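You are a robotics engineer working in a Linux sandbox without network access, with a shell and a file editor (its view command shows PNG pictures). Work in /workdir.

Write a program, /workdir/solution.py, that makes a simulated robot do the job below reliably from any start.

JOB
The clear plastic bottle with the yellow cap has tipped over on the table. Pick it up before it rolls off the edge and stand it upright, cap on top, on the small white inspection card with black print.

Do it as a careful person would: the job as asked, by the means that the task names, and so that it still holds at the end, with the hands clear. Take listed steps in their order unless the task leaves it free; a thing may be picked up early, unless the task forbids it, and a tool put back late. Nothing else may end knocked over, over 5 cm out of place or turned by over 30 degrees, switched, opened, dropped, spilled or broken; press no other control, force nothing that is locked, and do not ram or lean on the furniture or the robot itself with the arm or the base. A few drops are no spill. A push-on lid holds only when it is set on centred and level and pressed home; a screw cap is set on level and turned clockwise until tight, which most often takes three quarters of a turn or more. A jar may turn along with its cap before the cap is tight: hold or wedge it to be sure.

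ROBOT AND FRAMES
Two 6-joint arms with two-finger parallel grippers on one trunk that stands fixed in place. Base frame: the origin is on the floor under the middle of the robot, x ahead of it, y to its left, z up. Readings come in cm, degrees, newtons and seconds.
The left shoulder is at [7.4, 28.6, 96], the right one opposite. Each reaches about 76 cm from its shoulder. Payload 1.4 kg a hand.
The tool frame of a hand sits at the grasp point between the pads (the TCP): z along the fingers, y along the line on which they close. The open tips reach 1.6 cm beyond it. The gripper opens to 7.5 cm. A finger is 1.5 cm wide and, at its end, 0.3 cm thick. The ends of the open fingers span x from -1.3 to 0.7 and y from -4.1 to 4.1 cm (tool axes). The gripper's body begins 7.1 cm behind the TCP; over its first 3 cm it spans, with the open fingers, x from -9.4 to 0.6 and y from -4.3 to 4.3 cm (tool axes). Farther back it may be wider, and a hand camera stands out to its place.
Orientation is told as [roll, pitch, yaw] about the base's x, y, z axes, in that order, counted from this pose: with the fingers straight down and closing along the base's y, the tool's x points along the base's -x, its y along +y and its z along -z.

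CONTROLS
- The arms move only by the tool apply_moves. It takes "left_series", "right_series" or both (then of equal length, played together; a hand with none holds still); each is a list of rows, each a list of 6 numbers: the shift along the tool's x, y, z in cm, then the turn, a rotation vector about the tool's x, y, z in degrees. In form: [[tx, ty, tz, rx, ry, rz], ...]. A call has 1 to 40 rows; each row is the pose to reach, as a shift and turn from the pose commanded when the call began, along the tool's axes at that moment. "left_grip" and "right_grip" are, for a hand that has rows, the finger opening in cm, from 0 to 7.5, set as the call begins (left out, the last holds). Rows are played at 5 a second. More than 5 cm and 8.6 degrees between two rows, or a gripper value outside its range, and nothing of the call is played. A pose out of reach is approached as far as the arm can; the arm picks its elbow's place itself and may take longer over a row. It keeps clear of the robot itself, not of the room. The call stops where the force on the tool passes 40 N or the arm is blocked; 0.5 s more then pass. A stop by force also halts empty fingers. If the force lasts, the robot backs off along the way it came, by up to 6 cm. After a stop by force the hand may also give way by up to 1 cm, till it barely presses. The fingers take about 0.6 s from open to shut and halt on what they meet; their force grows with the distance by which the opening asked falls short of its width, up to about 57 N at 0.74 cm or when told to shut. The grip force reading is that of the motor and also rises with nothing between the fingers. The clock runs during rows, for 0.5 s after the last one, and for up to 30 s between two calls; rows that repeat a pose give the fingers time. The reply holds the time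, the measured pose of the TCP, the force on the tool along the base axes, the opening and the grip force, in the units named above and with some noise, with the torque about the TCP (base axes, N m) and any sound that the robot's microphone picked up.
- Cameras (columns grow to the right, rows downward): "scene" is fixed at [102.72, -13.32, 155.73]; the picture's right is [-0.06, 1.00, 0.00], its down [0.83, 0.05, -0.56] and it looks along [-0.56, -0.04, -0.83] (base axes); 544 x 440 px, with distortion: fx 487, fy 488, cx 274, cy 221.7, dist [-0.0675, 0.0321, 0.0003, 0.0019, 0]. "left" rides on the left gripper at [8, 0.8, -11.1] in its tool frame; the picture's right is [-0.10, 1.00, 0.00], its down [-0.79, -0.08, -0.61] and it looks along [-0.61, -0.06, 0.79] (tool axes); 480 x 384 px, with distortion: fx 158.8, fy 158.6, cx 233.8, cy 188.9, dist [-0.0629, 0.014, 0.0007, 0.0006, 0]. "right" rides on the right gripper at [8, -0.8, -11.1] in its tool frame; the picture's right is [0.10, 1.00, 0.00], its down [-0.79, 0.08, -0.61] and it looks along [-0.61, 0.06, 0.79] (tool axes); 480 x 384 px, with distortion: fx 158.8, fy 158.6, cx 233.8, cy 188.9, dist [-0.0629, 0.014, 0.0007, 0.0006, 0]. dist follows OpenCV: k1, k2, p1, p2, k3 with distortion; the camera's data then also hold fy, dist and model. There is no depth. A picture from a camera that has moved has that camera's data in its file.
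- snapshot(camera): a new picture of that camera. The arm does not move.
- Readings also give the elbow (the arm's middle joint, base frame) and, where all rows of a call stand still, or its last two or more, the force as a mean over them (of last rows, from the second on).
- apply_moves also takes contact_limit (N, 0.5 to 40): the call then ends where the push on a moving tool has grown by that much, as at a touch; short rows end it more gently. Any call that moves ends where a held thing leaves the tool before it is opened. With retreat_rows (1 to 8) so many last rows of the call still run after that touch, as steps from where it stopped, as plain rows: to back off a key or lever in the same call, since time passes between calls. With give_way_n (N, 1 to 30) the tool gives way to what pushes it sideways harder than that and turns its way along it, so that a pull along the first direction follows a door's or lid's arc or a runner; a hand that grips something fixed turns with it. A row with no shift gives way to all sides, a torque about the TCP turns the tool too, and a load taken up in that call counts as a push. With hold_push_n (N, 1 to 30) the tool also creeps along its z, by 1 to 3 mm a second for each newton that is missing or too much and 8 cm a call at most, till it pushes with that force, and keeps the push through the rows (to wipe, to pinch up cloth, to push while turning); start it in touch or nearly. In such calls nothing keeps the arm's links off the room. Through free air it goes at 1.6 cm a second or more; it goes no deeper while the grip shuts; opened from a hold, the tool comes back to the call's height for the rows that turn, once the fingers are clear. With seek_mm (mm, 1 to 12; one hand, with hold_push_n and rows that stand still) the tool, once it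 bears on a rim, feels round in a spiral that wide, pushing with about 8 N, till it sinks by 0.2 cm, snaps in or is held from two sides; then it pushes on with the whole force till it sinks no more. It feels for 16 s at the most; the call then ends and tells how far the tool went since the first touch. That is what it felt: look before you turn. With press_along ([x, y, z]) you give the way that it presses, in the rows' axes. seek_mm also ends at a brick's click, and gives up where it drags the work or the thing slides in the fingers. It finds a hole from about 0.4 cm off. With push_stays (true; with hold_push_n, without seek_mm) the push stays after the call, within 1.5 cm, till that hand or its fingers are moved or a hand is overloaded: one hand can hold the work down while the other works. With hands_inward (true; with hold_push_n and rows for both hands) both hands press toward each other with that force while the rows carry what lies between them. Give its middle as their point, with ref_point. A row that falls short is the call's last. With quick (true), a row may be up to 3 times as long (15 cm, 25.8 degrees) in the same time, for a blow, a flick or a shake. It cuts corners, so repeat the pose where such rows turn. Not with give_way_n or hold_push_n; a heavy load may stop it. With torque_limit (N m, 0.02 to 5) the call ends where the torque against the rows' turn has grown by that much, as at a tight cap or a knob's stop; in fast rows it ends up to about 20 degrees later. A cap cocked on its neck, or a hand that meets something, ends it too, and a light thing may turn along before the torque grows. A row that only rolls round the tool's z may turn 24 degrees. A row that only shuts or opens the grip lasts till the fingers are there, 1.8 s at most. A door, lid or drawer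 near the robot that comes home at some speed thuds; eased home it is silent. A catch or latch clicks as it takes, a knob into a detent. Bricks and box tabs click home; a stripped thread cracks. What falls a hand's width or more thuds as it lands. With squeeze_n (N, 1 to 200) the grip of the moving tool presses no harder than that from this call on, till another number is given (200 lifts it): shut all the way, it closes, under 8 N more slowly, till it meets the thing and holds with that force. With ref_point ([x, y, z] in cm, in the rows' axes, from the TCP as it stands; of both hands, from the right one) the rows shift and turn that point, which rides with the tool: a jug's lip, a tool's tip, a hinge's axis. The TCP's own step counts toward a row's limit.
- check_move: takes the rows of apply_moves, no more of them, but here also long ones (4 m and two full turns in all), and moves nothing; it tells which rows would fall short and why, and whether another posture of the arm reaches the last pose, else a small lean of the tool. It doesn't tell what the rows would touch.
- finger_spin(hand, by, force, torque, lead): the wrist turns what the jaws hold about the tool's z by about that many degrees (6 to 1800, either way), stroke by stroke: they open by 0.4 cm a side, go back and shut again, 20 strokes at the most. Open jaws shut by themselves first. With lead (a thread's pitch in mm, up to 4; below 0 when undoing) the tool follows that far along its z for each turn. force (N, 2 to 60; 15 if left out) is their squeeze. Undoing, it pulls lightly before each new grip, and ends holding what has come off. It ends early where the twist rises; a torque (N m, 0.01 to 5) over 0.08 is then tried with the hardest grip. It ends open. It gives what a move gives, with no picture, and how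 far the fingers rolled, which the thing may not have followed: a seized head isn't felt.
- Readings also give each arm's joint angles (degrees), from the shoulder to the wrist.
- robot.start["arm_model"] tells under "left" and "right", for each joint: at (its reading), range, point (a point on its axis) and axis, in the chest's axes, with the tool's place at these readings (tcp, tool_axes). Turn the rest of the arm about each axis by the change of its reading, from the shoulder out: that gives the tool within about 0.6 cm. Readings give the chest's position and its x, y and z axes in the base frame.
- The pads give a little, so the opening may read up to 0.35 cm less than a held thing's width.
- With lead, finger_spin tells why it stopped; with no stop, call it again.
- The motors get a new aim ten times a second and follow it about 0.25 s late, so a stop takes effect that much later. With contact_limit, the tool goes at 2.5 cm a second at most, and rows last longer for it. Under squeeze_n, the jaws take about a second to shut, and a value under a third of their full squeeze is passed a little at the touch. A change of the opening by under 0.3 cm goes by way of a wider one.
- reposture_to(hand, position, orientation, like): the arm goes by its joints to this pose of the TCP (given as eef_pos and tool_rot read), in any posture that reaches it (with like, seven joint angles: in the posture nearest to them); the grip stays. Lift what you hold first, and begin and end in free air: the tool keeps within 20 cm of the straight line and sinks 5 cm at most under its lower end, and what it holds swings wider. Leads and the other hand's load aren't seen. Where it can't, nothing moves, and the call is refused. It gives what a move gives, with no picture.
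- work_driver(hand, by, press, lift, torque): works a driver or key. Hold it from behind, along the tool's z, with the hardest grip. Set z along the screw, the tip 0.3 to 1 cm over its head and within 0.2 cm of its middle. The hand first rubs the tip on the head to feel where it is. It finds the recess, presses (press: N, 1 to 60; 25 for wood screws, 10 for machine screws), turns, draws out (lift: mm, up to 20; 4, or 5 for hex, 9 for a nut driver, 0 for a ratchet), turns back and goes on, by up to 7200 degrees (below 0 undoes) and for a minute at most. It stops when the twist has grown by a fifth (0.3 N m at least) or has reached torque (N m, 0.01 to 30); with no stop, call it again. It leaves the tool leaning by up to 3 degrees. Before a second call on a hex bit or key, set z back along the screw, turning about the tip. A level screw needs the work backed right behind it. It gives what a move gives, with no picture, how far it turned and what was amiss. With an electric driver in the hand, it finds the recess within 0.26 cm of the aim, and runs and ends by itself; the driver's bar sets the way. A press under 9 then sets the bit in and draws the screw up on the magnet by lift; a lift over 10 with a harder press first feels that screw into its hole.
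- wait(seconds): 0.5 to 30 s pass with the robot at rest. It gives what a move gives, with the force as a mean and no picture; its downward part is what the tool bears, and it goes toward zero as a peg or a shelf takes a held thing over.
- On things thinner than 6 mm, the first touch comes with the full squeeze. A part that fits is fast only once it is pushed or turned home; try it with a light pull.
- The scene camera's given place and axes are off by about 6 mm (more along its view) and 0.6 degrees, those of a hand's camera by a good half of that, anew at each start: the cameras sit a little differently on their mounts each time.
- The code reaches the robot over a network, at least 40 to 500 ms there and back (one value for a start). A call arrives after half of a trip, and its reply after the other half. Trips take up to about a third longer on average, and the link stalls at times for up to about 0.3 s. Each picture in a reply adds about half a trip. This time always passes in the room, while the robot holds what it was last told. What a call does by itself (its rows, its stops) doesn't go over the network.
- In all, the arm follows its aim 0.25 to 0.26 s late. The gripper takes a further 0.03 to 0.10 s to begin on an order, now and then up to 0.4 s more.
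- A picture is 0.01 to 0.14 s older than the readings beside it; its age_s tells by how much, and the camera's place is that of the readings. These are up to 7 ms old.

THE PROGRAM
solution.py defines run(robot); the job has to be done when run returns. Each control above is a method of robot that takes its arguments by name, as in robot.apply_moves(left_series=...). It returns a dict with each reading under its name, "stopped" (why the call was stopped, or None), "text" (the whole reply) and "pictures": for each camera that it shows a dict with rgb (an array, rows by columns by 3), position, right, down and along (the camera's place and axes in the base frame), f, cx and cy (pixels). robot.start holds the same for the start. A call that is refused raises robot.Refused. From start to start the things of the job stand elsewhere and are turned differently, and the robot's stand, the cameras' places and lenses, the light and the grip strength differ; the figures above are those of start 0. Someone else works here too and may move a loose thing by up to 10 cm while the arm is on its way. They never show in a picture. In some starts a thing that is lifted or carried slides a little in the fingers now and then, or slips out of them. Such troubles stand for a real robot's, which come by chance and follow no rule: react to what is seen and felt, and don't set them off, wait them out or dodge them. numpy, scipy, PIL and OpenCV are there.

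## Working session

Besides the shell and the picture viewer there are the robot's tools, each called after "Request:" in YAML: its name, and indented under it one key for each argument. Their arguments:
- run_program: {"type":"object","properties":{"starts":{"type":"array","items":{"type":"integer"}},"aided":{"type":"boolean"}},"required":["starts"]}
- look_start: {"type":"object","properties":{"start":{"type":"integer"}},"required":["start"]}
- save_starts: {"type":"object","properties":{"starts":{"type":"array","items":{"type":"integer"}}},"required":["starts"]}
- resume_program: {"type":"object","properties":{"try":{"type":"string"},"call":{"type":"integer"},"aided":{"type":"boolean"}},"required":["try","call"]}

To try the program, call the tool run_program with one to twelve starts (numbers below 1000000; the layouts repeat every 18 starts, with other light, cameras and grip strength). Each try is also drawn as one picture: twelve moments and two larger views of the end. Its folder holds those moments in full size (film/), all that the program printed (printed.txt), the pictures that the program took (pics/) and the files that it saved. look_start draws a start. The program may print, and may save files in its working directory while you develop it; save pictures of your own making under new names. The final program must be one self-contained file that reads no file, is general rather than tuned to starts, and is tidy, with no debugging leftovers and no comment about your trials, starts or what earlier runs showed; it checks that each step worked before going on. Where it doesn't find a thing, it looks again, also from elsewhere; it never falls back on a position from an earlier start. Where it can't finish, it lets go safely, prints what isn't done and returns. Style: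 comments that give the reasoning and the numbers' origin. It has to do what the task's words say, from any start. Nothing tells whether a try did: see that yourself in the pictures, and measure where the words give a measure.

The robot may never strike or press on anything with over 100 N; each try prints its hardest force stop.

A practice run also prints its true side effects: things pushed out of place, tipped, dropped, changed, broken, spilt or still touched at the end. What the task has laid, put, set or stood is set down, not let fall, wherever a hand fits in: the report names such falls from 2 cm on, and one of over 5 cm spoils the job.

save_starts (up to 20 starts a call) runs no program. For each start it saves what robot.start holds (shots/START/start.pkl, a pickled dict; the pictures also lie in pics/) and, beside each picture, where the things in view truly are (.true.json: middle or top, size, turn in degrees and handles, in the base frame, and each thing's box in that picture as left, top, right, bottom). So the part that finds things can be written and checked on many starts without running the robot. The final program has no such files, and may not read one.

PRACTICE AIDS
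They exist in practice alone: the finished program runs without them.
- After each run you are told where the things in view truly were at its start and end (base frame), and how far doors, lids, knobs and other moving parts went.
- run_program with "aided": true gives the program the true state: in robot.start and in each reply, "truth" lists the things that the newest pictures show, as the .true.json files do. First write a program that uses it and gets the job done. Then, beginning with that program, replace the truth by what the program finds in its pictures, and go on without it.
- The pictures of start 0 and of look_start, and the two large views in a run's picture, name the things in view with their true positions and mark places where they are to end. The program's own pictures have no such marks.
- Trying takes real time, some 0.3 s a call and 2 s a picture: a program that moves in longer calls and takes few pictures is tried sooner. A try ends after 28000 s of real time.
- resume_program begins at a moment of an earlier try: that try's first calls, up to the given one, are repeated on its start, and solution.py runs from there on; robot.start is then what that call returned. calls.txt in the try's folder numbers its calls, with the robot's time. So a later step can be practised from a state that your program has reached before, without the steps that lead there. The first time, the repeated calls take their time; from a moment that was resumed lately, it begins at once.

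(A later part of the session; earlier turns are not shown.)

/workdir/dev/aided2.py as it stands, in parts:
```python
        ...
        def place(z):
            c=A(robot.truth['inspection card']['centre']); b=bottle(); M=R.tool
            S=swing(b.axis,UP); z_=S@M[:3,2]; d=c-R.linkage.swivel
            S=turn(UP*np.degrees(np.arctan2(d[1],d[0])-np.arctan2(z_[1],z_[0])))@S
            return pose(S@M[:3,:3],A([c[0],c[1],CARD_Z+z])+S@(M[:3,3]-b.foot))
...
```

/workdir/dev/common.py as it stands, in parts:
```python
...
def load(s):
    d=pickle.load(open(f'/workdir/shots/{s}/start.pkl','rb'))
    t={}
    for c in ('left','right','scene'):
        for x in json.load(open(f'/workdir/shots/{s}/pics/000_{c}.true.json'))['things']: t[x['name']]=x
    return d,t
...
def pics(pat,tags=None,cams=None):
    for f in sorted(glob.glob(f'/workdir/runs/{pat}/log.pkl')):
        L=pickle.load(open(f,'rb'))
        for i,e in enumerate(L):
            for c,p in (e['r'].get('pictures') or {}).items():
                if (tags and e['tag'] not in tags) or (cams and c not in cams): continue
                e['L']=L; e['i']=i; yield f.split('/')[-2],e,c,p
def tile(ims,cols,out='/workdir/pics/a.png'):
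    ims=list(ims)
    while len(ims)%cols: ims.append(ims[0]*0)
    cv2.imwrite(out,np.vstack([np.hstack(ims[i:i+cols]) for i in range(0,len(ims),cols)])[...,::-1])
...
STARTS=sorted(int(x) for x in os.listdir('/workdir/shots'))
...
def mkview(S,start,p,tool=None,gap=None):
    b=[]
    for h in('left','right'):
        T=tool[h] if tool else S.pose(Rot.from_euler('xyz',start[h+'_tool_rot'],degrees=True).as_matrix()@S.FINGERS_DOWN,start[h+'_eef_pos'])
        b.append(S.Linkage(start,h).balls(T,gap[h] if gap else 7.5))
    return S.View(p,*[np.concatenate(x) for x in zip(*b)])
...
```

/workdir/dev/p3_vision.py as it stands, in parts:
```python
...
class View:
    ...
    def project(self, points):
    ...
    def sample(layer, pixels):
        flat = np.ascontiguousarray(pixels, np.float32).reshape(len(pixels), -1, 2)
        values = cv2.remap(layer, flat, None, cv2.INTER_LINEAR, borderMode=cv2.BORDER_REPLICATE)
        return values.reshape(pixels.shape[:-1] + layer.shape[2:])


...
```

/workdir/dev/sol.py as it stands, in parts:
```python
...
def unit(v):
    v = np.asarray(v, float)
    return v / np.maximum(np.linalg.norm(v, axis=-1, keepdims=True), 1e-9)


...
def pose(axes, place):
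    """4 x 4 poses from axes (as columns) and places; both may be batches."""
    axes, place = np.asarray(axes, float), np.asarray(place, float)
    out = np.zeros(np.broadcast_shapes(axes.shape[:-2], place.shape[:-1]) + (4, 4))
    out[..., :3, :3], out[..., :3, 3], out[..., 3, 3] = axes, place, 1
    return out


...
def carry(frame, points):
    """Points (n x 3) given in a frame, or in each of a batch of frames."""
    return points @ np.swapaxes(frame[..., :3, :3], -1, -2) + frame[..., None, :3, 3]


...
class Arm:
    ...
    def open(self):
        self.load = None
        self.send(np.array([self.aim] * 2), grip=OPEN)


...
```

View /workdir/pics/a.png

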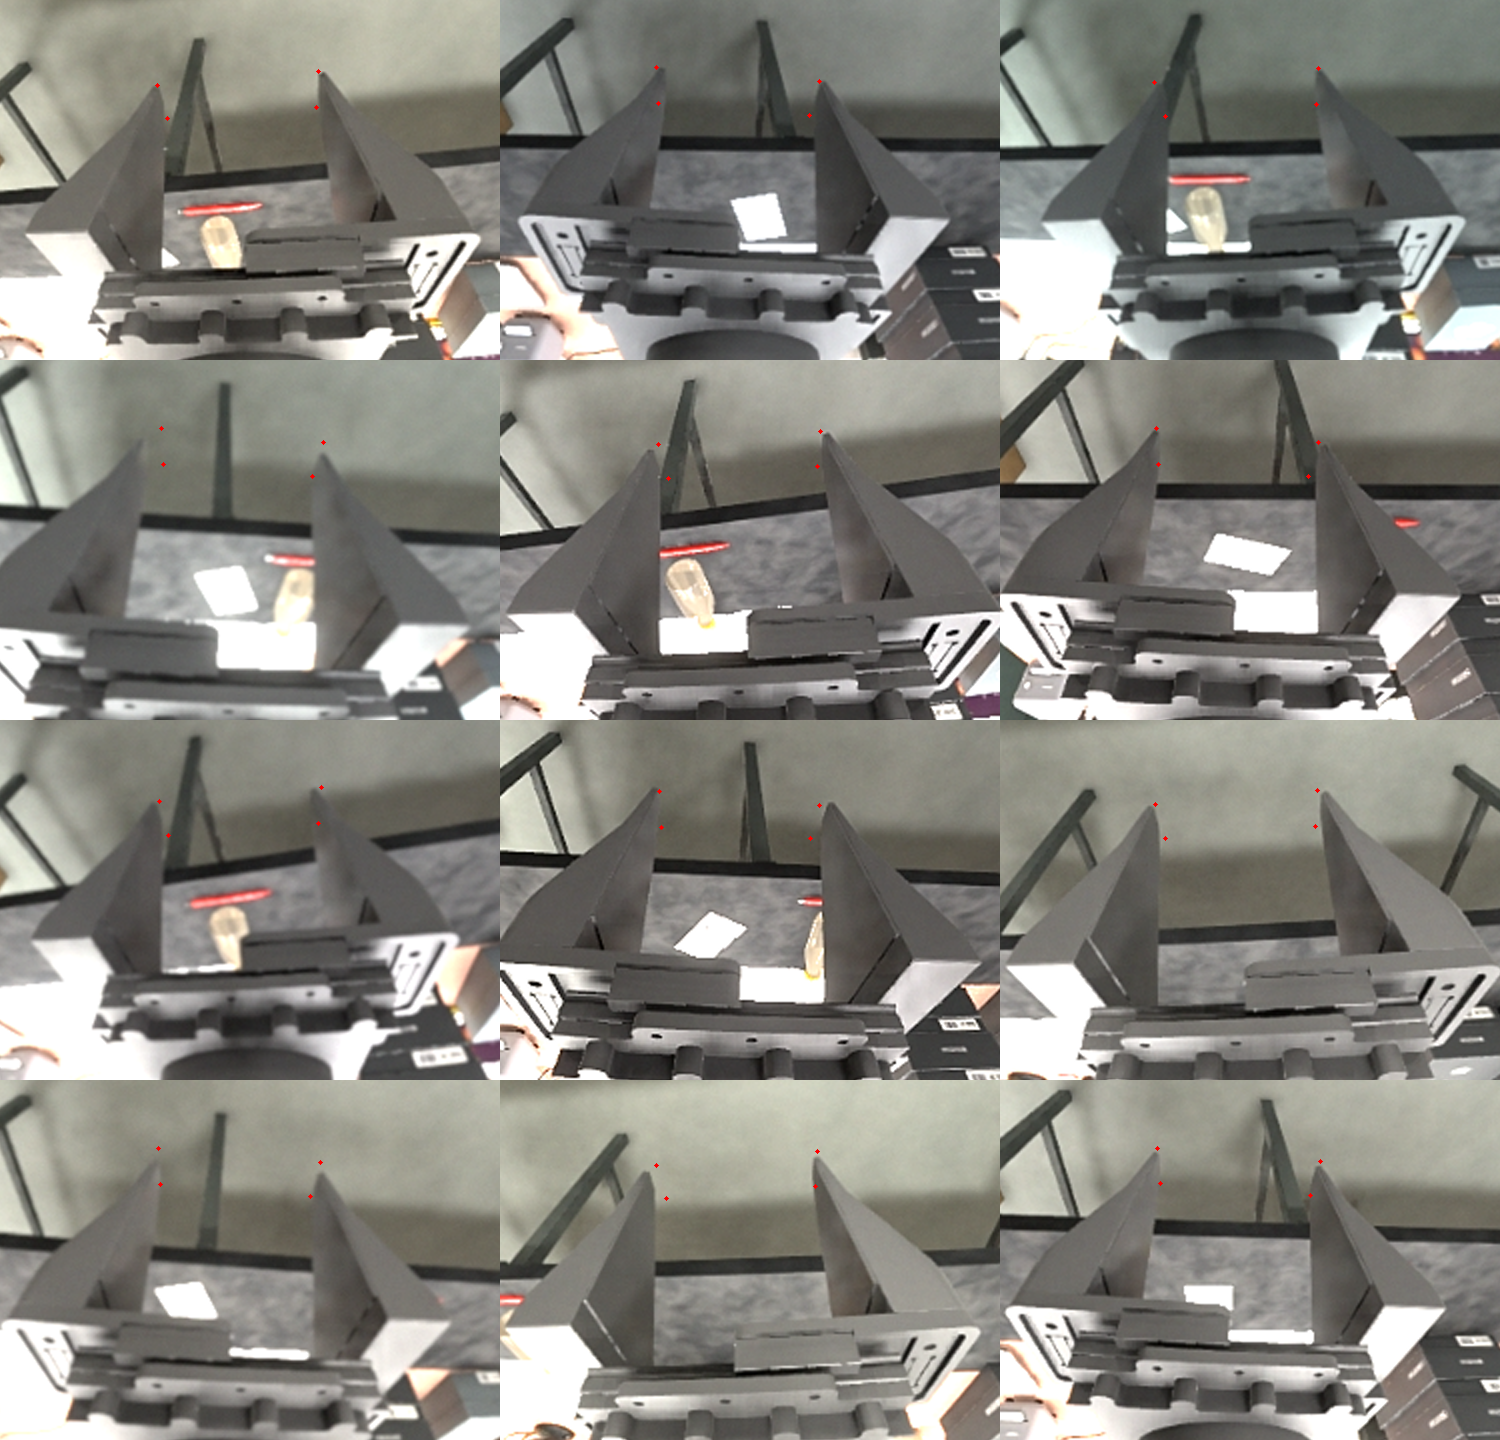

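```bash
cd /workdir/dev; cat > cal.py <<'E'
from common import *; import sol as S
np.set_printoptions(precision=2,suppress=True,linewidth=170)
V=[]
for s in STARTS:
    d,t=load(s)
    for h in('left','right'):
        T=S.pose(Rot.from_euler('xyz',d[h+'_tool_rot'],degrees=True).as_matrix()@S.FINGERS_DOWN,d[h+'_eef_pos'])
        V.append(((s,h),mkview(S,d,d['pictures'][h]),T))
for r,e,c,p in pics('004_*',('look','rlook','rout'),('left','right')): V.append(((int(r.split('start')[1]),c,e['tag']),mkview(S,e['L'][0]['r'],p,e['tool'],e['gap']),e['tool'][c]))
for k,v,T in V: v.log=np.log(cv2.GaussianBlur(v.rgb,(0,0),.8)+12)
k,v,T=[x for x in V if x[0]==(13,'right')][0]
def back(x,y,dep):
    p=v.picture; uv=np.array([[[(x-1000+230)/2-.5,(y-1080+260)/2-.5]]]); n=cv2.undistortPoints(uv,np.array([[p['f'],0,p['cx']],[0,p['fy'],p['cy']],[0,0,1]]),p['dist'])[0,0]
    return S.carry(np.linalg.inv(T),(v.place+np.r_[n,1]*dep@v.axes)[None])[0]
M=[[(1152,1156,14.4),(1120,1200,12.7),(1075,1252,10.8)],[(1157,1168,14.6),(1145,1240,14.4),(1135,1292,14.3)],
   [(1327,1169,14.8),(1370,1230,13),(1435,1302,11)],[(1316,1182,15),(1312,1250,14.8),(1310,1335,14.7)],[(1145,1303,8.7),(1230,1311,8.9)]]
M=[np.array([back(*q) for q in l]) for l in M]
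def pts(M,h):
    P=np.concatenate([a+np.linspace(.06,.94,8)[:,None]*(b-a) for l in M for a,b in zip(l,l[1:])]); D=np.concatenate([[b-a]*8 for l in M for a,b in zip(l,l[1:])])
    m=[1,1 if h=='right' else -1,1]; return P*m,D*m
def score(v,T,h,M,sh):
    P,D=pts(M,h); W=S.carry(T,P); n=S.unit(v.project(S.carry(T,P+.01*D))-v.project(W))[:,::-1]*[1,-1]
    uv=v.project(W-(sh@v.axes)[:,None]); g=np.linalg.norm(v.sample(v.log,uv+n)-v.sample(v.log,uv-n),axis=-1)
    return (g/(g+.3)).mean(1)
G=np.mgrid[-1.2:1.21:.12,-1.2:1.21:.12,-3:3.01:.3].reshape(3,-1).T; F=np.mgrid[-.2:.21:.05,-.2:.21:.05,-.4:.41:.1].reshape(3,-1).T
X=np.array([G[score(v,T,k[1],M,G).argmax()] for k,v,T in V])
for it in range(3):
    X=np.array([(x+F)[score(v,T,k[1],M,x+F).argmax()] for x,(k,v,T) in zip(X,V)])
    sg=np.array([[1 if k[1]=='right' else -1,1,1] for k,_,_ in V]); mu=(X*sg)[:120].mean(0); X-=mu*sg
    ax=V[1][1].axes@V[1][2][:3,:3]; M=[l-mu@ax for l in M]; cam=np.array([8,-.8,-11.1])
    for li,l in enumerate(M):
        for j in range(len(l)):
            ray=S.unit(l[j]-cam); nrm=S.unit(np.cross(ray,l[-1]-l[0]))
            for d,rg in((nrm,np.arange(-.12,.121,.04)),(ray,np.arange(-.6,.61,.3))):
                o=l[j].copy(); sc=[]
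                for a in rg: l[j]=o+a*d; sc.append(np.mean([score(v,T,k[1],[l],x[None])[0] for x,(k,v,T) in zip(X,V)]))
                l[j]=o+rg[np.argmax(sc)]*d
    sc=np.array([score(v,T,k[1],M,x[None])[0] for x,(k,v,T) in zip(X,V)]); print(it,mu,X.std(0),np.abs(X).max(0),sc.mean(),sc.min())
for l in M: print([tuple(float(x) for x in q) for q in l.round(2)])
for s in(2,4,5,9,13,14,16):
    for h in('left','right'): print(s,h,*[x for x,(k,_,_) in zip(X,V) if k[:2]==(s,h)])
ims=[]
for i in list(np.argsort(sc)[:3])+list(np.argsort(-np.linalg.norm(X/[.3,.3,.8],axis=1))[:3]):
    k,v,T=V[i]; im=cv2.resize(np.clip(v.rgb*1.7,0,255).astype('uint8'),None,fx=2,fy=2,interpolation=cv2.INTER_CUBIC)
    for q in v.project(S.carry(T,pts(M,k[1])[0])-X[i]@v.axes): cv2.circle(im,tuple(((q+.5)*2).astype(int)),1,(255,0,0),-1)
    ims.append(im[290:580,230:730])
tile(ims,3)
E
time python3 cal.py
```

```text
0 [-0.11 -0.5   0.29] [0.35 0.91 1.33] [1.09 1.9  3.69] 0.3831574 0.2746182
1 [ 0.02  0.01 -0.01] [0.37 0.89 1.35] [1.16 1.99 3.88] 0.39459231 0.28688025
2 [ 0.01 -0.   -0.02] [0.38 0.88 1.38] [1.18 2.05 4.06] 0.40096363 0.28900757
[(-0.76, -4.42, 2.44), (0.13, -4.52, -2.24), (0.38, -4.72, -5.26)]
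[(-1.08, -3.95, 1.74), (-4.25, -4.31, -0.23), (-4.31, -4.0, -3.23)]
[(-0.64, 4.86, 2.37), (0.15, 4.81, -3.13), (-0.7, 6.94, -5.42)]
[(-0.12, 3.46, 0.29), (-3.47, 4.11, -0.83), (-7.4, 4.79, -3.18)]
[(-0.1, -2.52, -6.52), (-0.21, -0.15, -6.54)]
2 left [-0.08  1.55 -1.66] [ 0.35  1.27 -2.46]
2 right [-0.28 -0.61 -0.86] [-0.35  1.32 -1.36] [-0.4   1.28 -1.36]
4 left [-0.17 -0.51 -1.26] [ 0.04  0.52 -1.76]
4 right [ 0.41 -0.15  0.54] [-1.01  0.35 -4.06] [ 0.51  0.97 -0.66]
5 left [-0.26  0.77  1.44] [ 0.82  0.93 -2.86]
5 right [-0.22  1.1  -0.76] [-0.53  1.03 -1.46] [-0.22  1.   -0.86]
9 left [-0.06 -0.75  0.54] [-0.14  1.65 -1.56]
9 right [-0.04 -0.03 -0.86] [-0.06  0.6  -0.86] [ 0.36  1.8  -3.86]
13 left [ 0.47  1.46 -0.76] [ 0.12  1.85 -2.46]
13 right [ 0.07 -0.9  -0.66] [-0.04  0.01 -1.06] [ 0.01  1.   -1.16]
14 left [ 0.39  1.36 -1.16] [0.17 0.81 0.74]
14 right [ 0.06 -0.85  0.34] [-0.17  0.88 -0.16] [ 0.14  1.65 -1.66]
16 left [-0.29 -0.75 -0.66] [-0.43  1.8  -3.16]
16 right [ 0.07 -0.58  0.44] [-0.12  1.02  0.14] [-0.01  0.76  0.84]
real	0m21.434s
user	0m20.173s
sys	0m1.984s
```

View /workdir/pics/a.png

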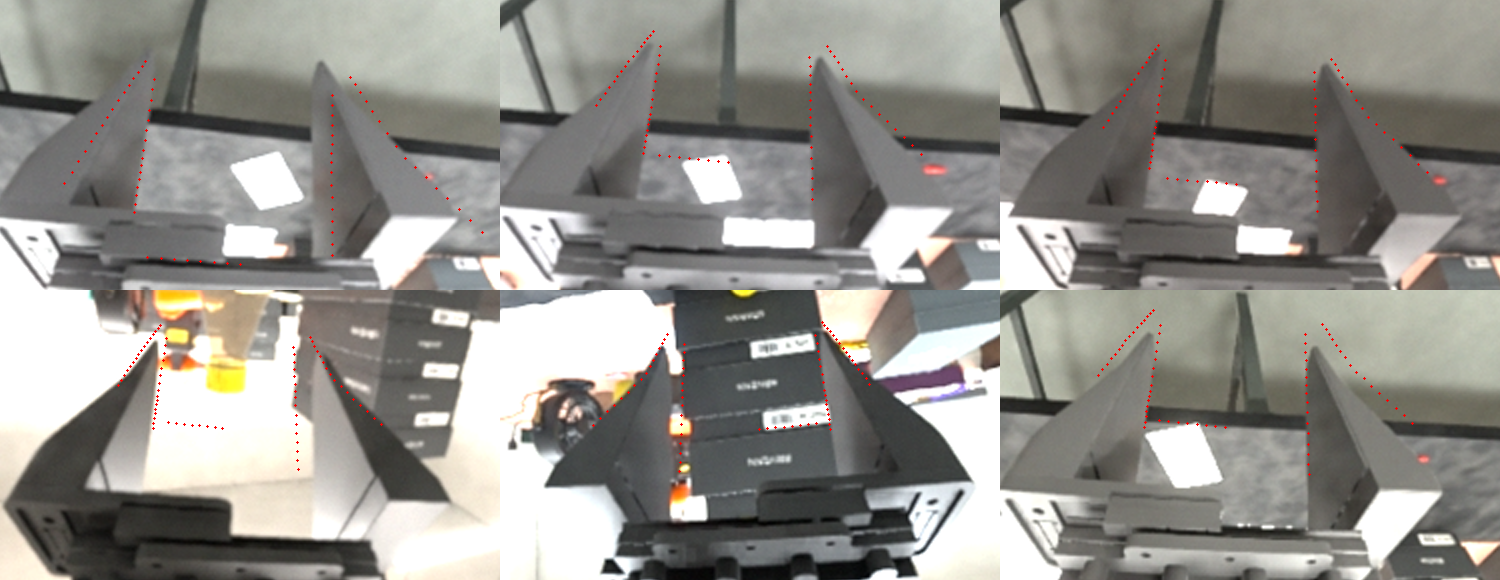

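```bash
cd /workdir/dev; python3 - <<'E'
from common import *
P=[p['rgb'].astype(float) for r,e,c,p in pics('004_start13',('start','rlook','rpre','rout','ropen'),('right',))]
im=np.mean(P,0); k=5; x0,y0=120,150
im=cv2.resize((255*(im[y0:300,x0:350]/255)**.6).astype('uint8'),None,fx=k,fy=k,interpolation=cv2.INTER_CUBIC)
for x in range(120,350,10):
    for y in range(150,300,10): cv2.circle(im,((x-x0)*k+2,(y-y0)*k+2),1,(255,0,0),-1)
    cv2.putText(im,str(x),((x-x0)*k-10,12),0,.35,(255,255,0))
for y in range(160,300,10): cv2.putText(im,str(y),(0,(y-y0)*k+6),0,.35,(255,255,0))
tile([im],1)
E
```

```text
(no output)
```

View /workdir/pics/a.png

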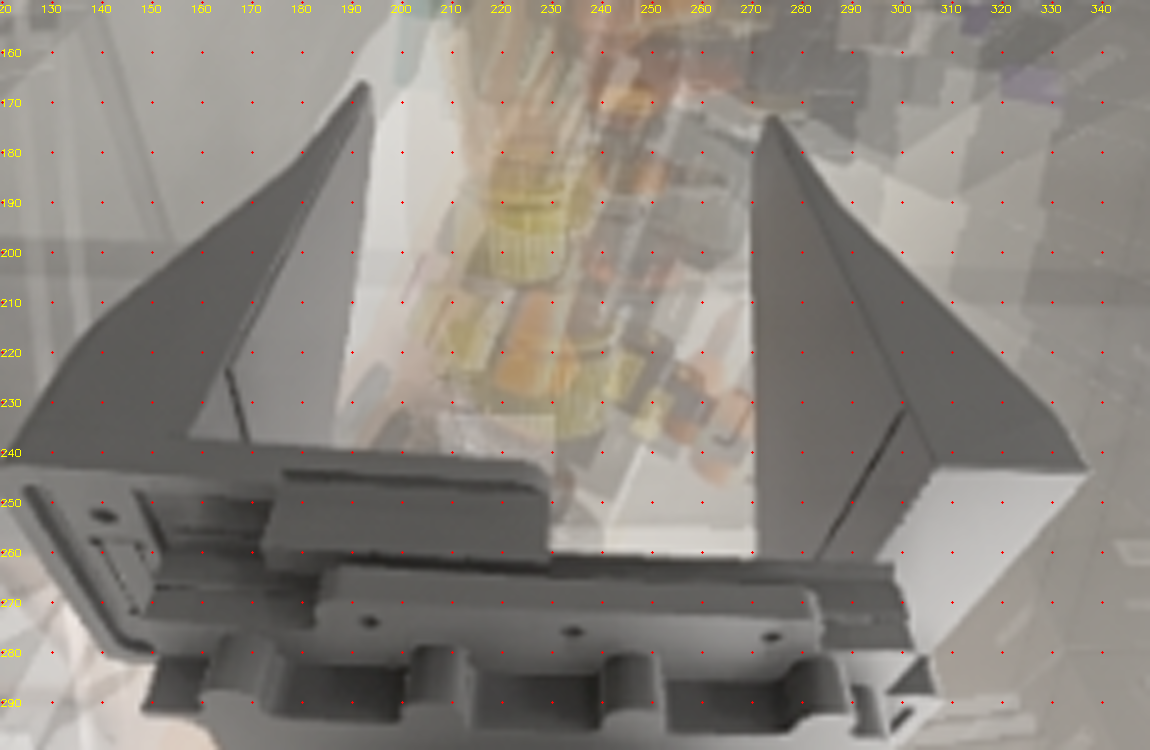

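```bash
cd /workdir/dev; python3 - <<'E'
s=open('cal.py').read()
i=s.index('def back'); j=s.index('def pts')
s=s[:i]+'''I=np.linalg.inv(T); cam=S.carry(I,v.place[None])[0]
def ray(x,y):
    p=v.picture; n=cv2.undistortPoints(np.array([[[x,y]]],float),np.array([[p['f'],0,p['cx']],[0,p['fy'],p['cy']],[0,0,1]]),p['dist'])[0,0]
    return I[:3,:3]@(np.r_[n,1]@v.axes)
def on(x,y,i,val): r=ray(x,y); return cam+r*(val-cam[i])/r[i]
print(on(157,237,1,-3.75),on(307,243,1,3.75),on(186.5,237,1,-3.75),on(270.7,259,1,3.75),on(193,166,2,1.6),on(273,173,2,1.6))
M=[[on(191,166,2,1.5),on(177,184,0,.3),on(136,217,0,.2),on(123,237,0,.1)],[on(194.3,172,2,1.5),on(186.5,237,2,-2.5)],[on(188,239,0,.1),on(224,241.7,0,.1)],[on(231,260,0,-.3),on(269,261,0,-.3)],
   [on(270,188,2,.8),on(270.7,259,2,-3.3)],[on(275.5,173,2,1.5),on(287,190,0,.3),on(330,231,0,.2)],[on(337,243.5,0,.1),on(307,276,2,-5.6)]]
M=[np.array(l) for l in M]
'''+s[j:]
i=s.index('def score'); j=s.index('G=np.mgrid')
s=s[:i]+'''for k,v,T in V:
    v.g=np.dstack([cv2.Sobel(v.log,cv2.CV_32F,1,0),cv2.Sobel(v.log,cv2.CV_32F,0,1)])/4
    gx,gy=v.g[...,:3],v.g[...,3:]; e=(gx*gx+gy*gy).sum(-1)+.15**2
    v.o=np.dstack([(gx*gx-gy*gy).sum(-1),2*(gx*gy).sum(-1)])/e[...,None]**.85
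def score(v,T,h,M,sh):
    P,D=pts(M,h); W=S.carry(T,P); n=S.unit(v.project(S.carry(T,P+.01*D))-v.project(W))[:,::-1]*[1,-1]
    W=W+v.place-S.carry(T,np.array([[8,.8 if h=='left' else -.8,-11.1]]))
    uv=v.project(W-(sh@v.axes)[:,None]); return (v.sample(v.o,uv)*np.c_[n[:,0]**2-n[:,1]**2,2*n[:,0]*n[:,1]]).sum(-1).mean(1)
'''+s[j:]
s=s.replace("for it in range(3):","for it in range(6):\n    if it in(2,4): X=np.array([G[score(v,T,k[1],M,G).argmax()] for k,v,T in V])")
s=s.replace("np.arange(-.12,.121,.04)","np.arange(-.08,.081,.02)").replace("np.arange(-.6,.61,.3)","np.arange(-.4,.41,.1)")
open('cal.py','w').write(s)
E
time python3 cal.py
```

```text
[ 1.39 -3.75 -6.75] [ 1.11  3.75 -6.39] [-4.1  -3.75 -2.86] [-4.99  3.75 -4.  ] [ 0.44 -3.8   1.6 ] [0.41 3.67 1.6 ]
0 [-0.05  0.01  0.61] [0.21 0.22 0.46] [0.55 0.47 0.99] 0.5367130469489495 0.35076509318011034
1 [-0.  0. -0.] [0.21 0.22 0.46] [0.55 0.47 1.  ] 0.5410938842565775 0.35853542050994924
2 [0. 0. 0.] [0.21 0.22 0.46] [0.55 0.48 1.  ] 0.5415899375806869 0.36299775895398334
3 [ 0. -0.  0.] [0.21 0.22 0.46] [0.56 0.48 0.99] 0.5420865534677054 0.3622203708611734
4 [-0. -0. -0.] [0.21 0.22 0.46] [0.55 0.48 1.  ] 0.5422506430787671 0.36611439034215143
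5 [ 0. -0. -0.] [0.21 0.22 0.46] [0.55 0.48 1.  ] 0.5426641640300925 0.3645969679510806
[(0.36, -4.09, 1.77), (1.06, -4.36, -2.04), (0.39, -6.23, -4.95), (0.47, -6.15, -6.53)]
[(-0.31, -3.74, 1.87), (-4.07, -3.85, -3.09)]
[(0.49, -2.6, -6.32), (0.41, -0.56, -6.3)]
[(-0.54, -0.07, -6.9), (-0.27, 2.12, -7.03)]
[(0.21, 3.15, -0.51), (-7.22, 4.7, -3.07)]
[(-0.02, 4.42, 2.49), (1.45, 3.88, -2.28), (-0.05, 6.82, -4.82)]
[(0.61, 6.3, -6.23), (-4.33, 6.49, -6.06)]
2 left [ 0.   0.  -0.3] [-0.05 -0.05 -0.2 ]
2 right [-0.19  0.31 -0.7 ] [-0.19  0.24 -0.7 ] [-0.19  0.24 -0.7 ]
4 left [-0.07  0.17 -0.9 ] [-0.07  0.17 -0.9 ]
4 right [ 0.31 -0.43  0.9 ] [ 0.31 -0.48  0.9 ] [ 0.29 -0.43  0.9 ]
5 left [-0.05 -0.24  0.6 ] [-0.05 -0.24  0.6 ]
5 right [-0.05  0.    0.  ] [-0.05  0.    0.  ] [-0.07  0.   -0.1 ]
9 left [ 0.05 -0.05  0.5 ] [ 0.07 -0.1   0.5 ]
9 right [ 0.05 -0.29 -0.3 ] [ 0.05 -0.34 -0.3 ] [-0.   -0.29 -0.4 ]
13 left [ 0.29 -0.21  0.2 ] [ 0.31 -0.24  0.2 ]
13 right [ 0.07  0.05 -0.5 ] [ 0.07  0.05 -0.5 ] [ 0.07  0.05 -0.6 ]
14 left [0.41 0.07 0.2 ] [0.41 0.   0.1 ]
14 right [-0.05 -0.02  0.4 ] [-0.05 -0.07  0.4 ] [-0.07 -0.05  0.3 ]
16 left [-0.29  0.07 -0.7 ] [-0.29  0.07 -0.7 ]
16 right [-0.    0.12  0.4 ] [-0.05  0.12  0.5 ] [-0.    0.07  0.4 ]
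real	1m31.808s
user	1m22.580s
sys	0m6.136s
```

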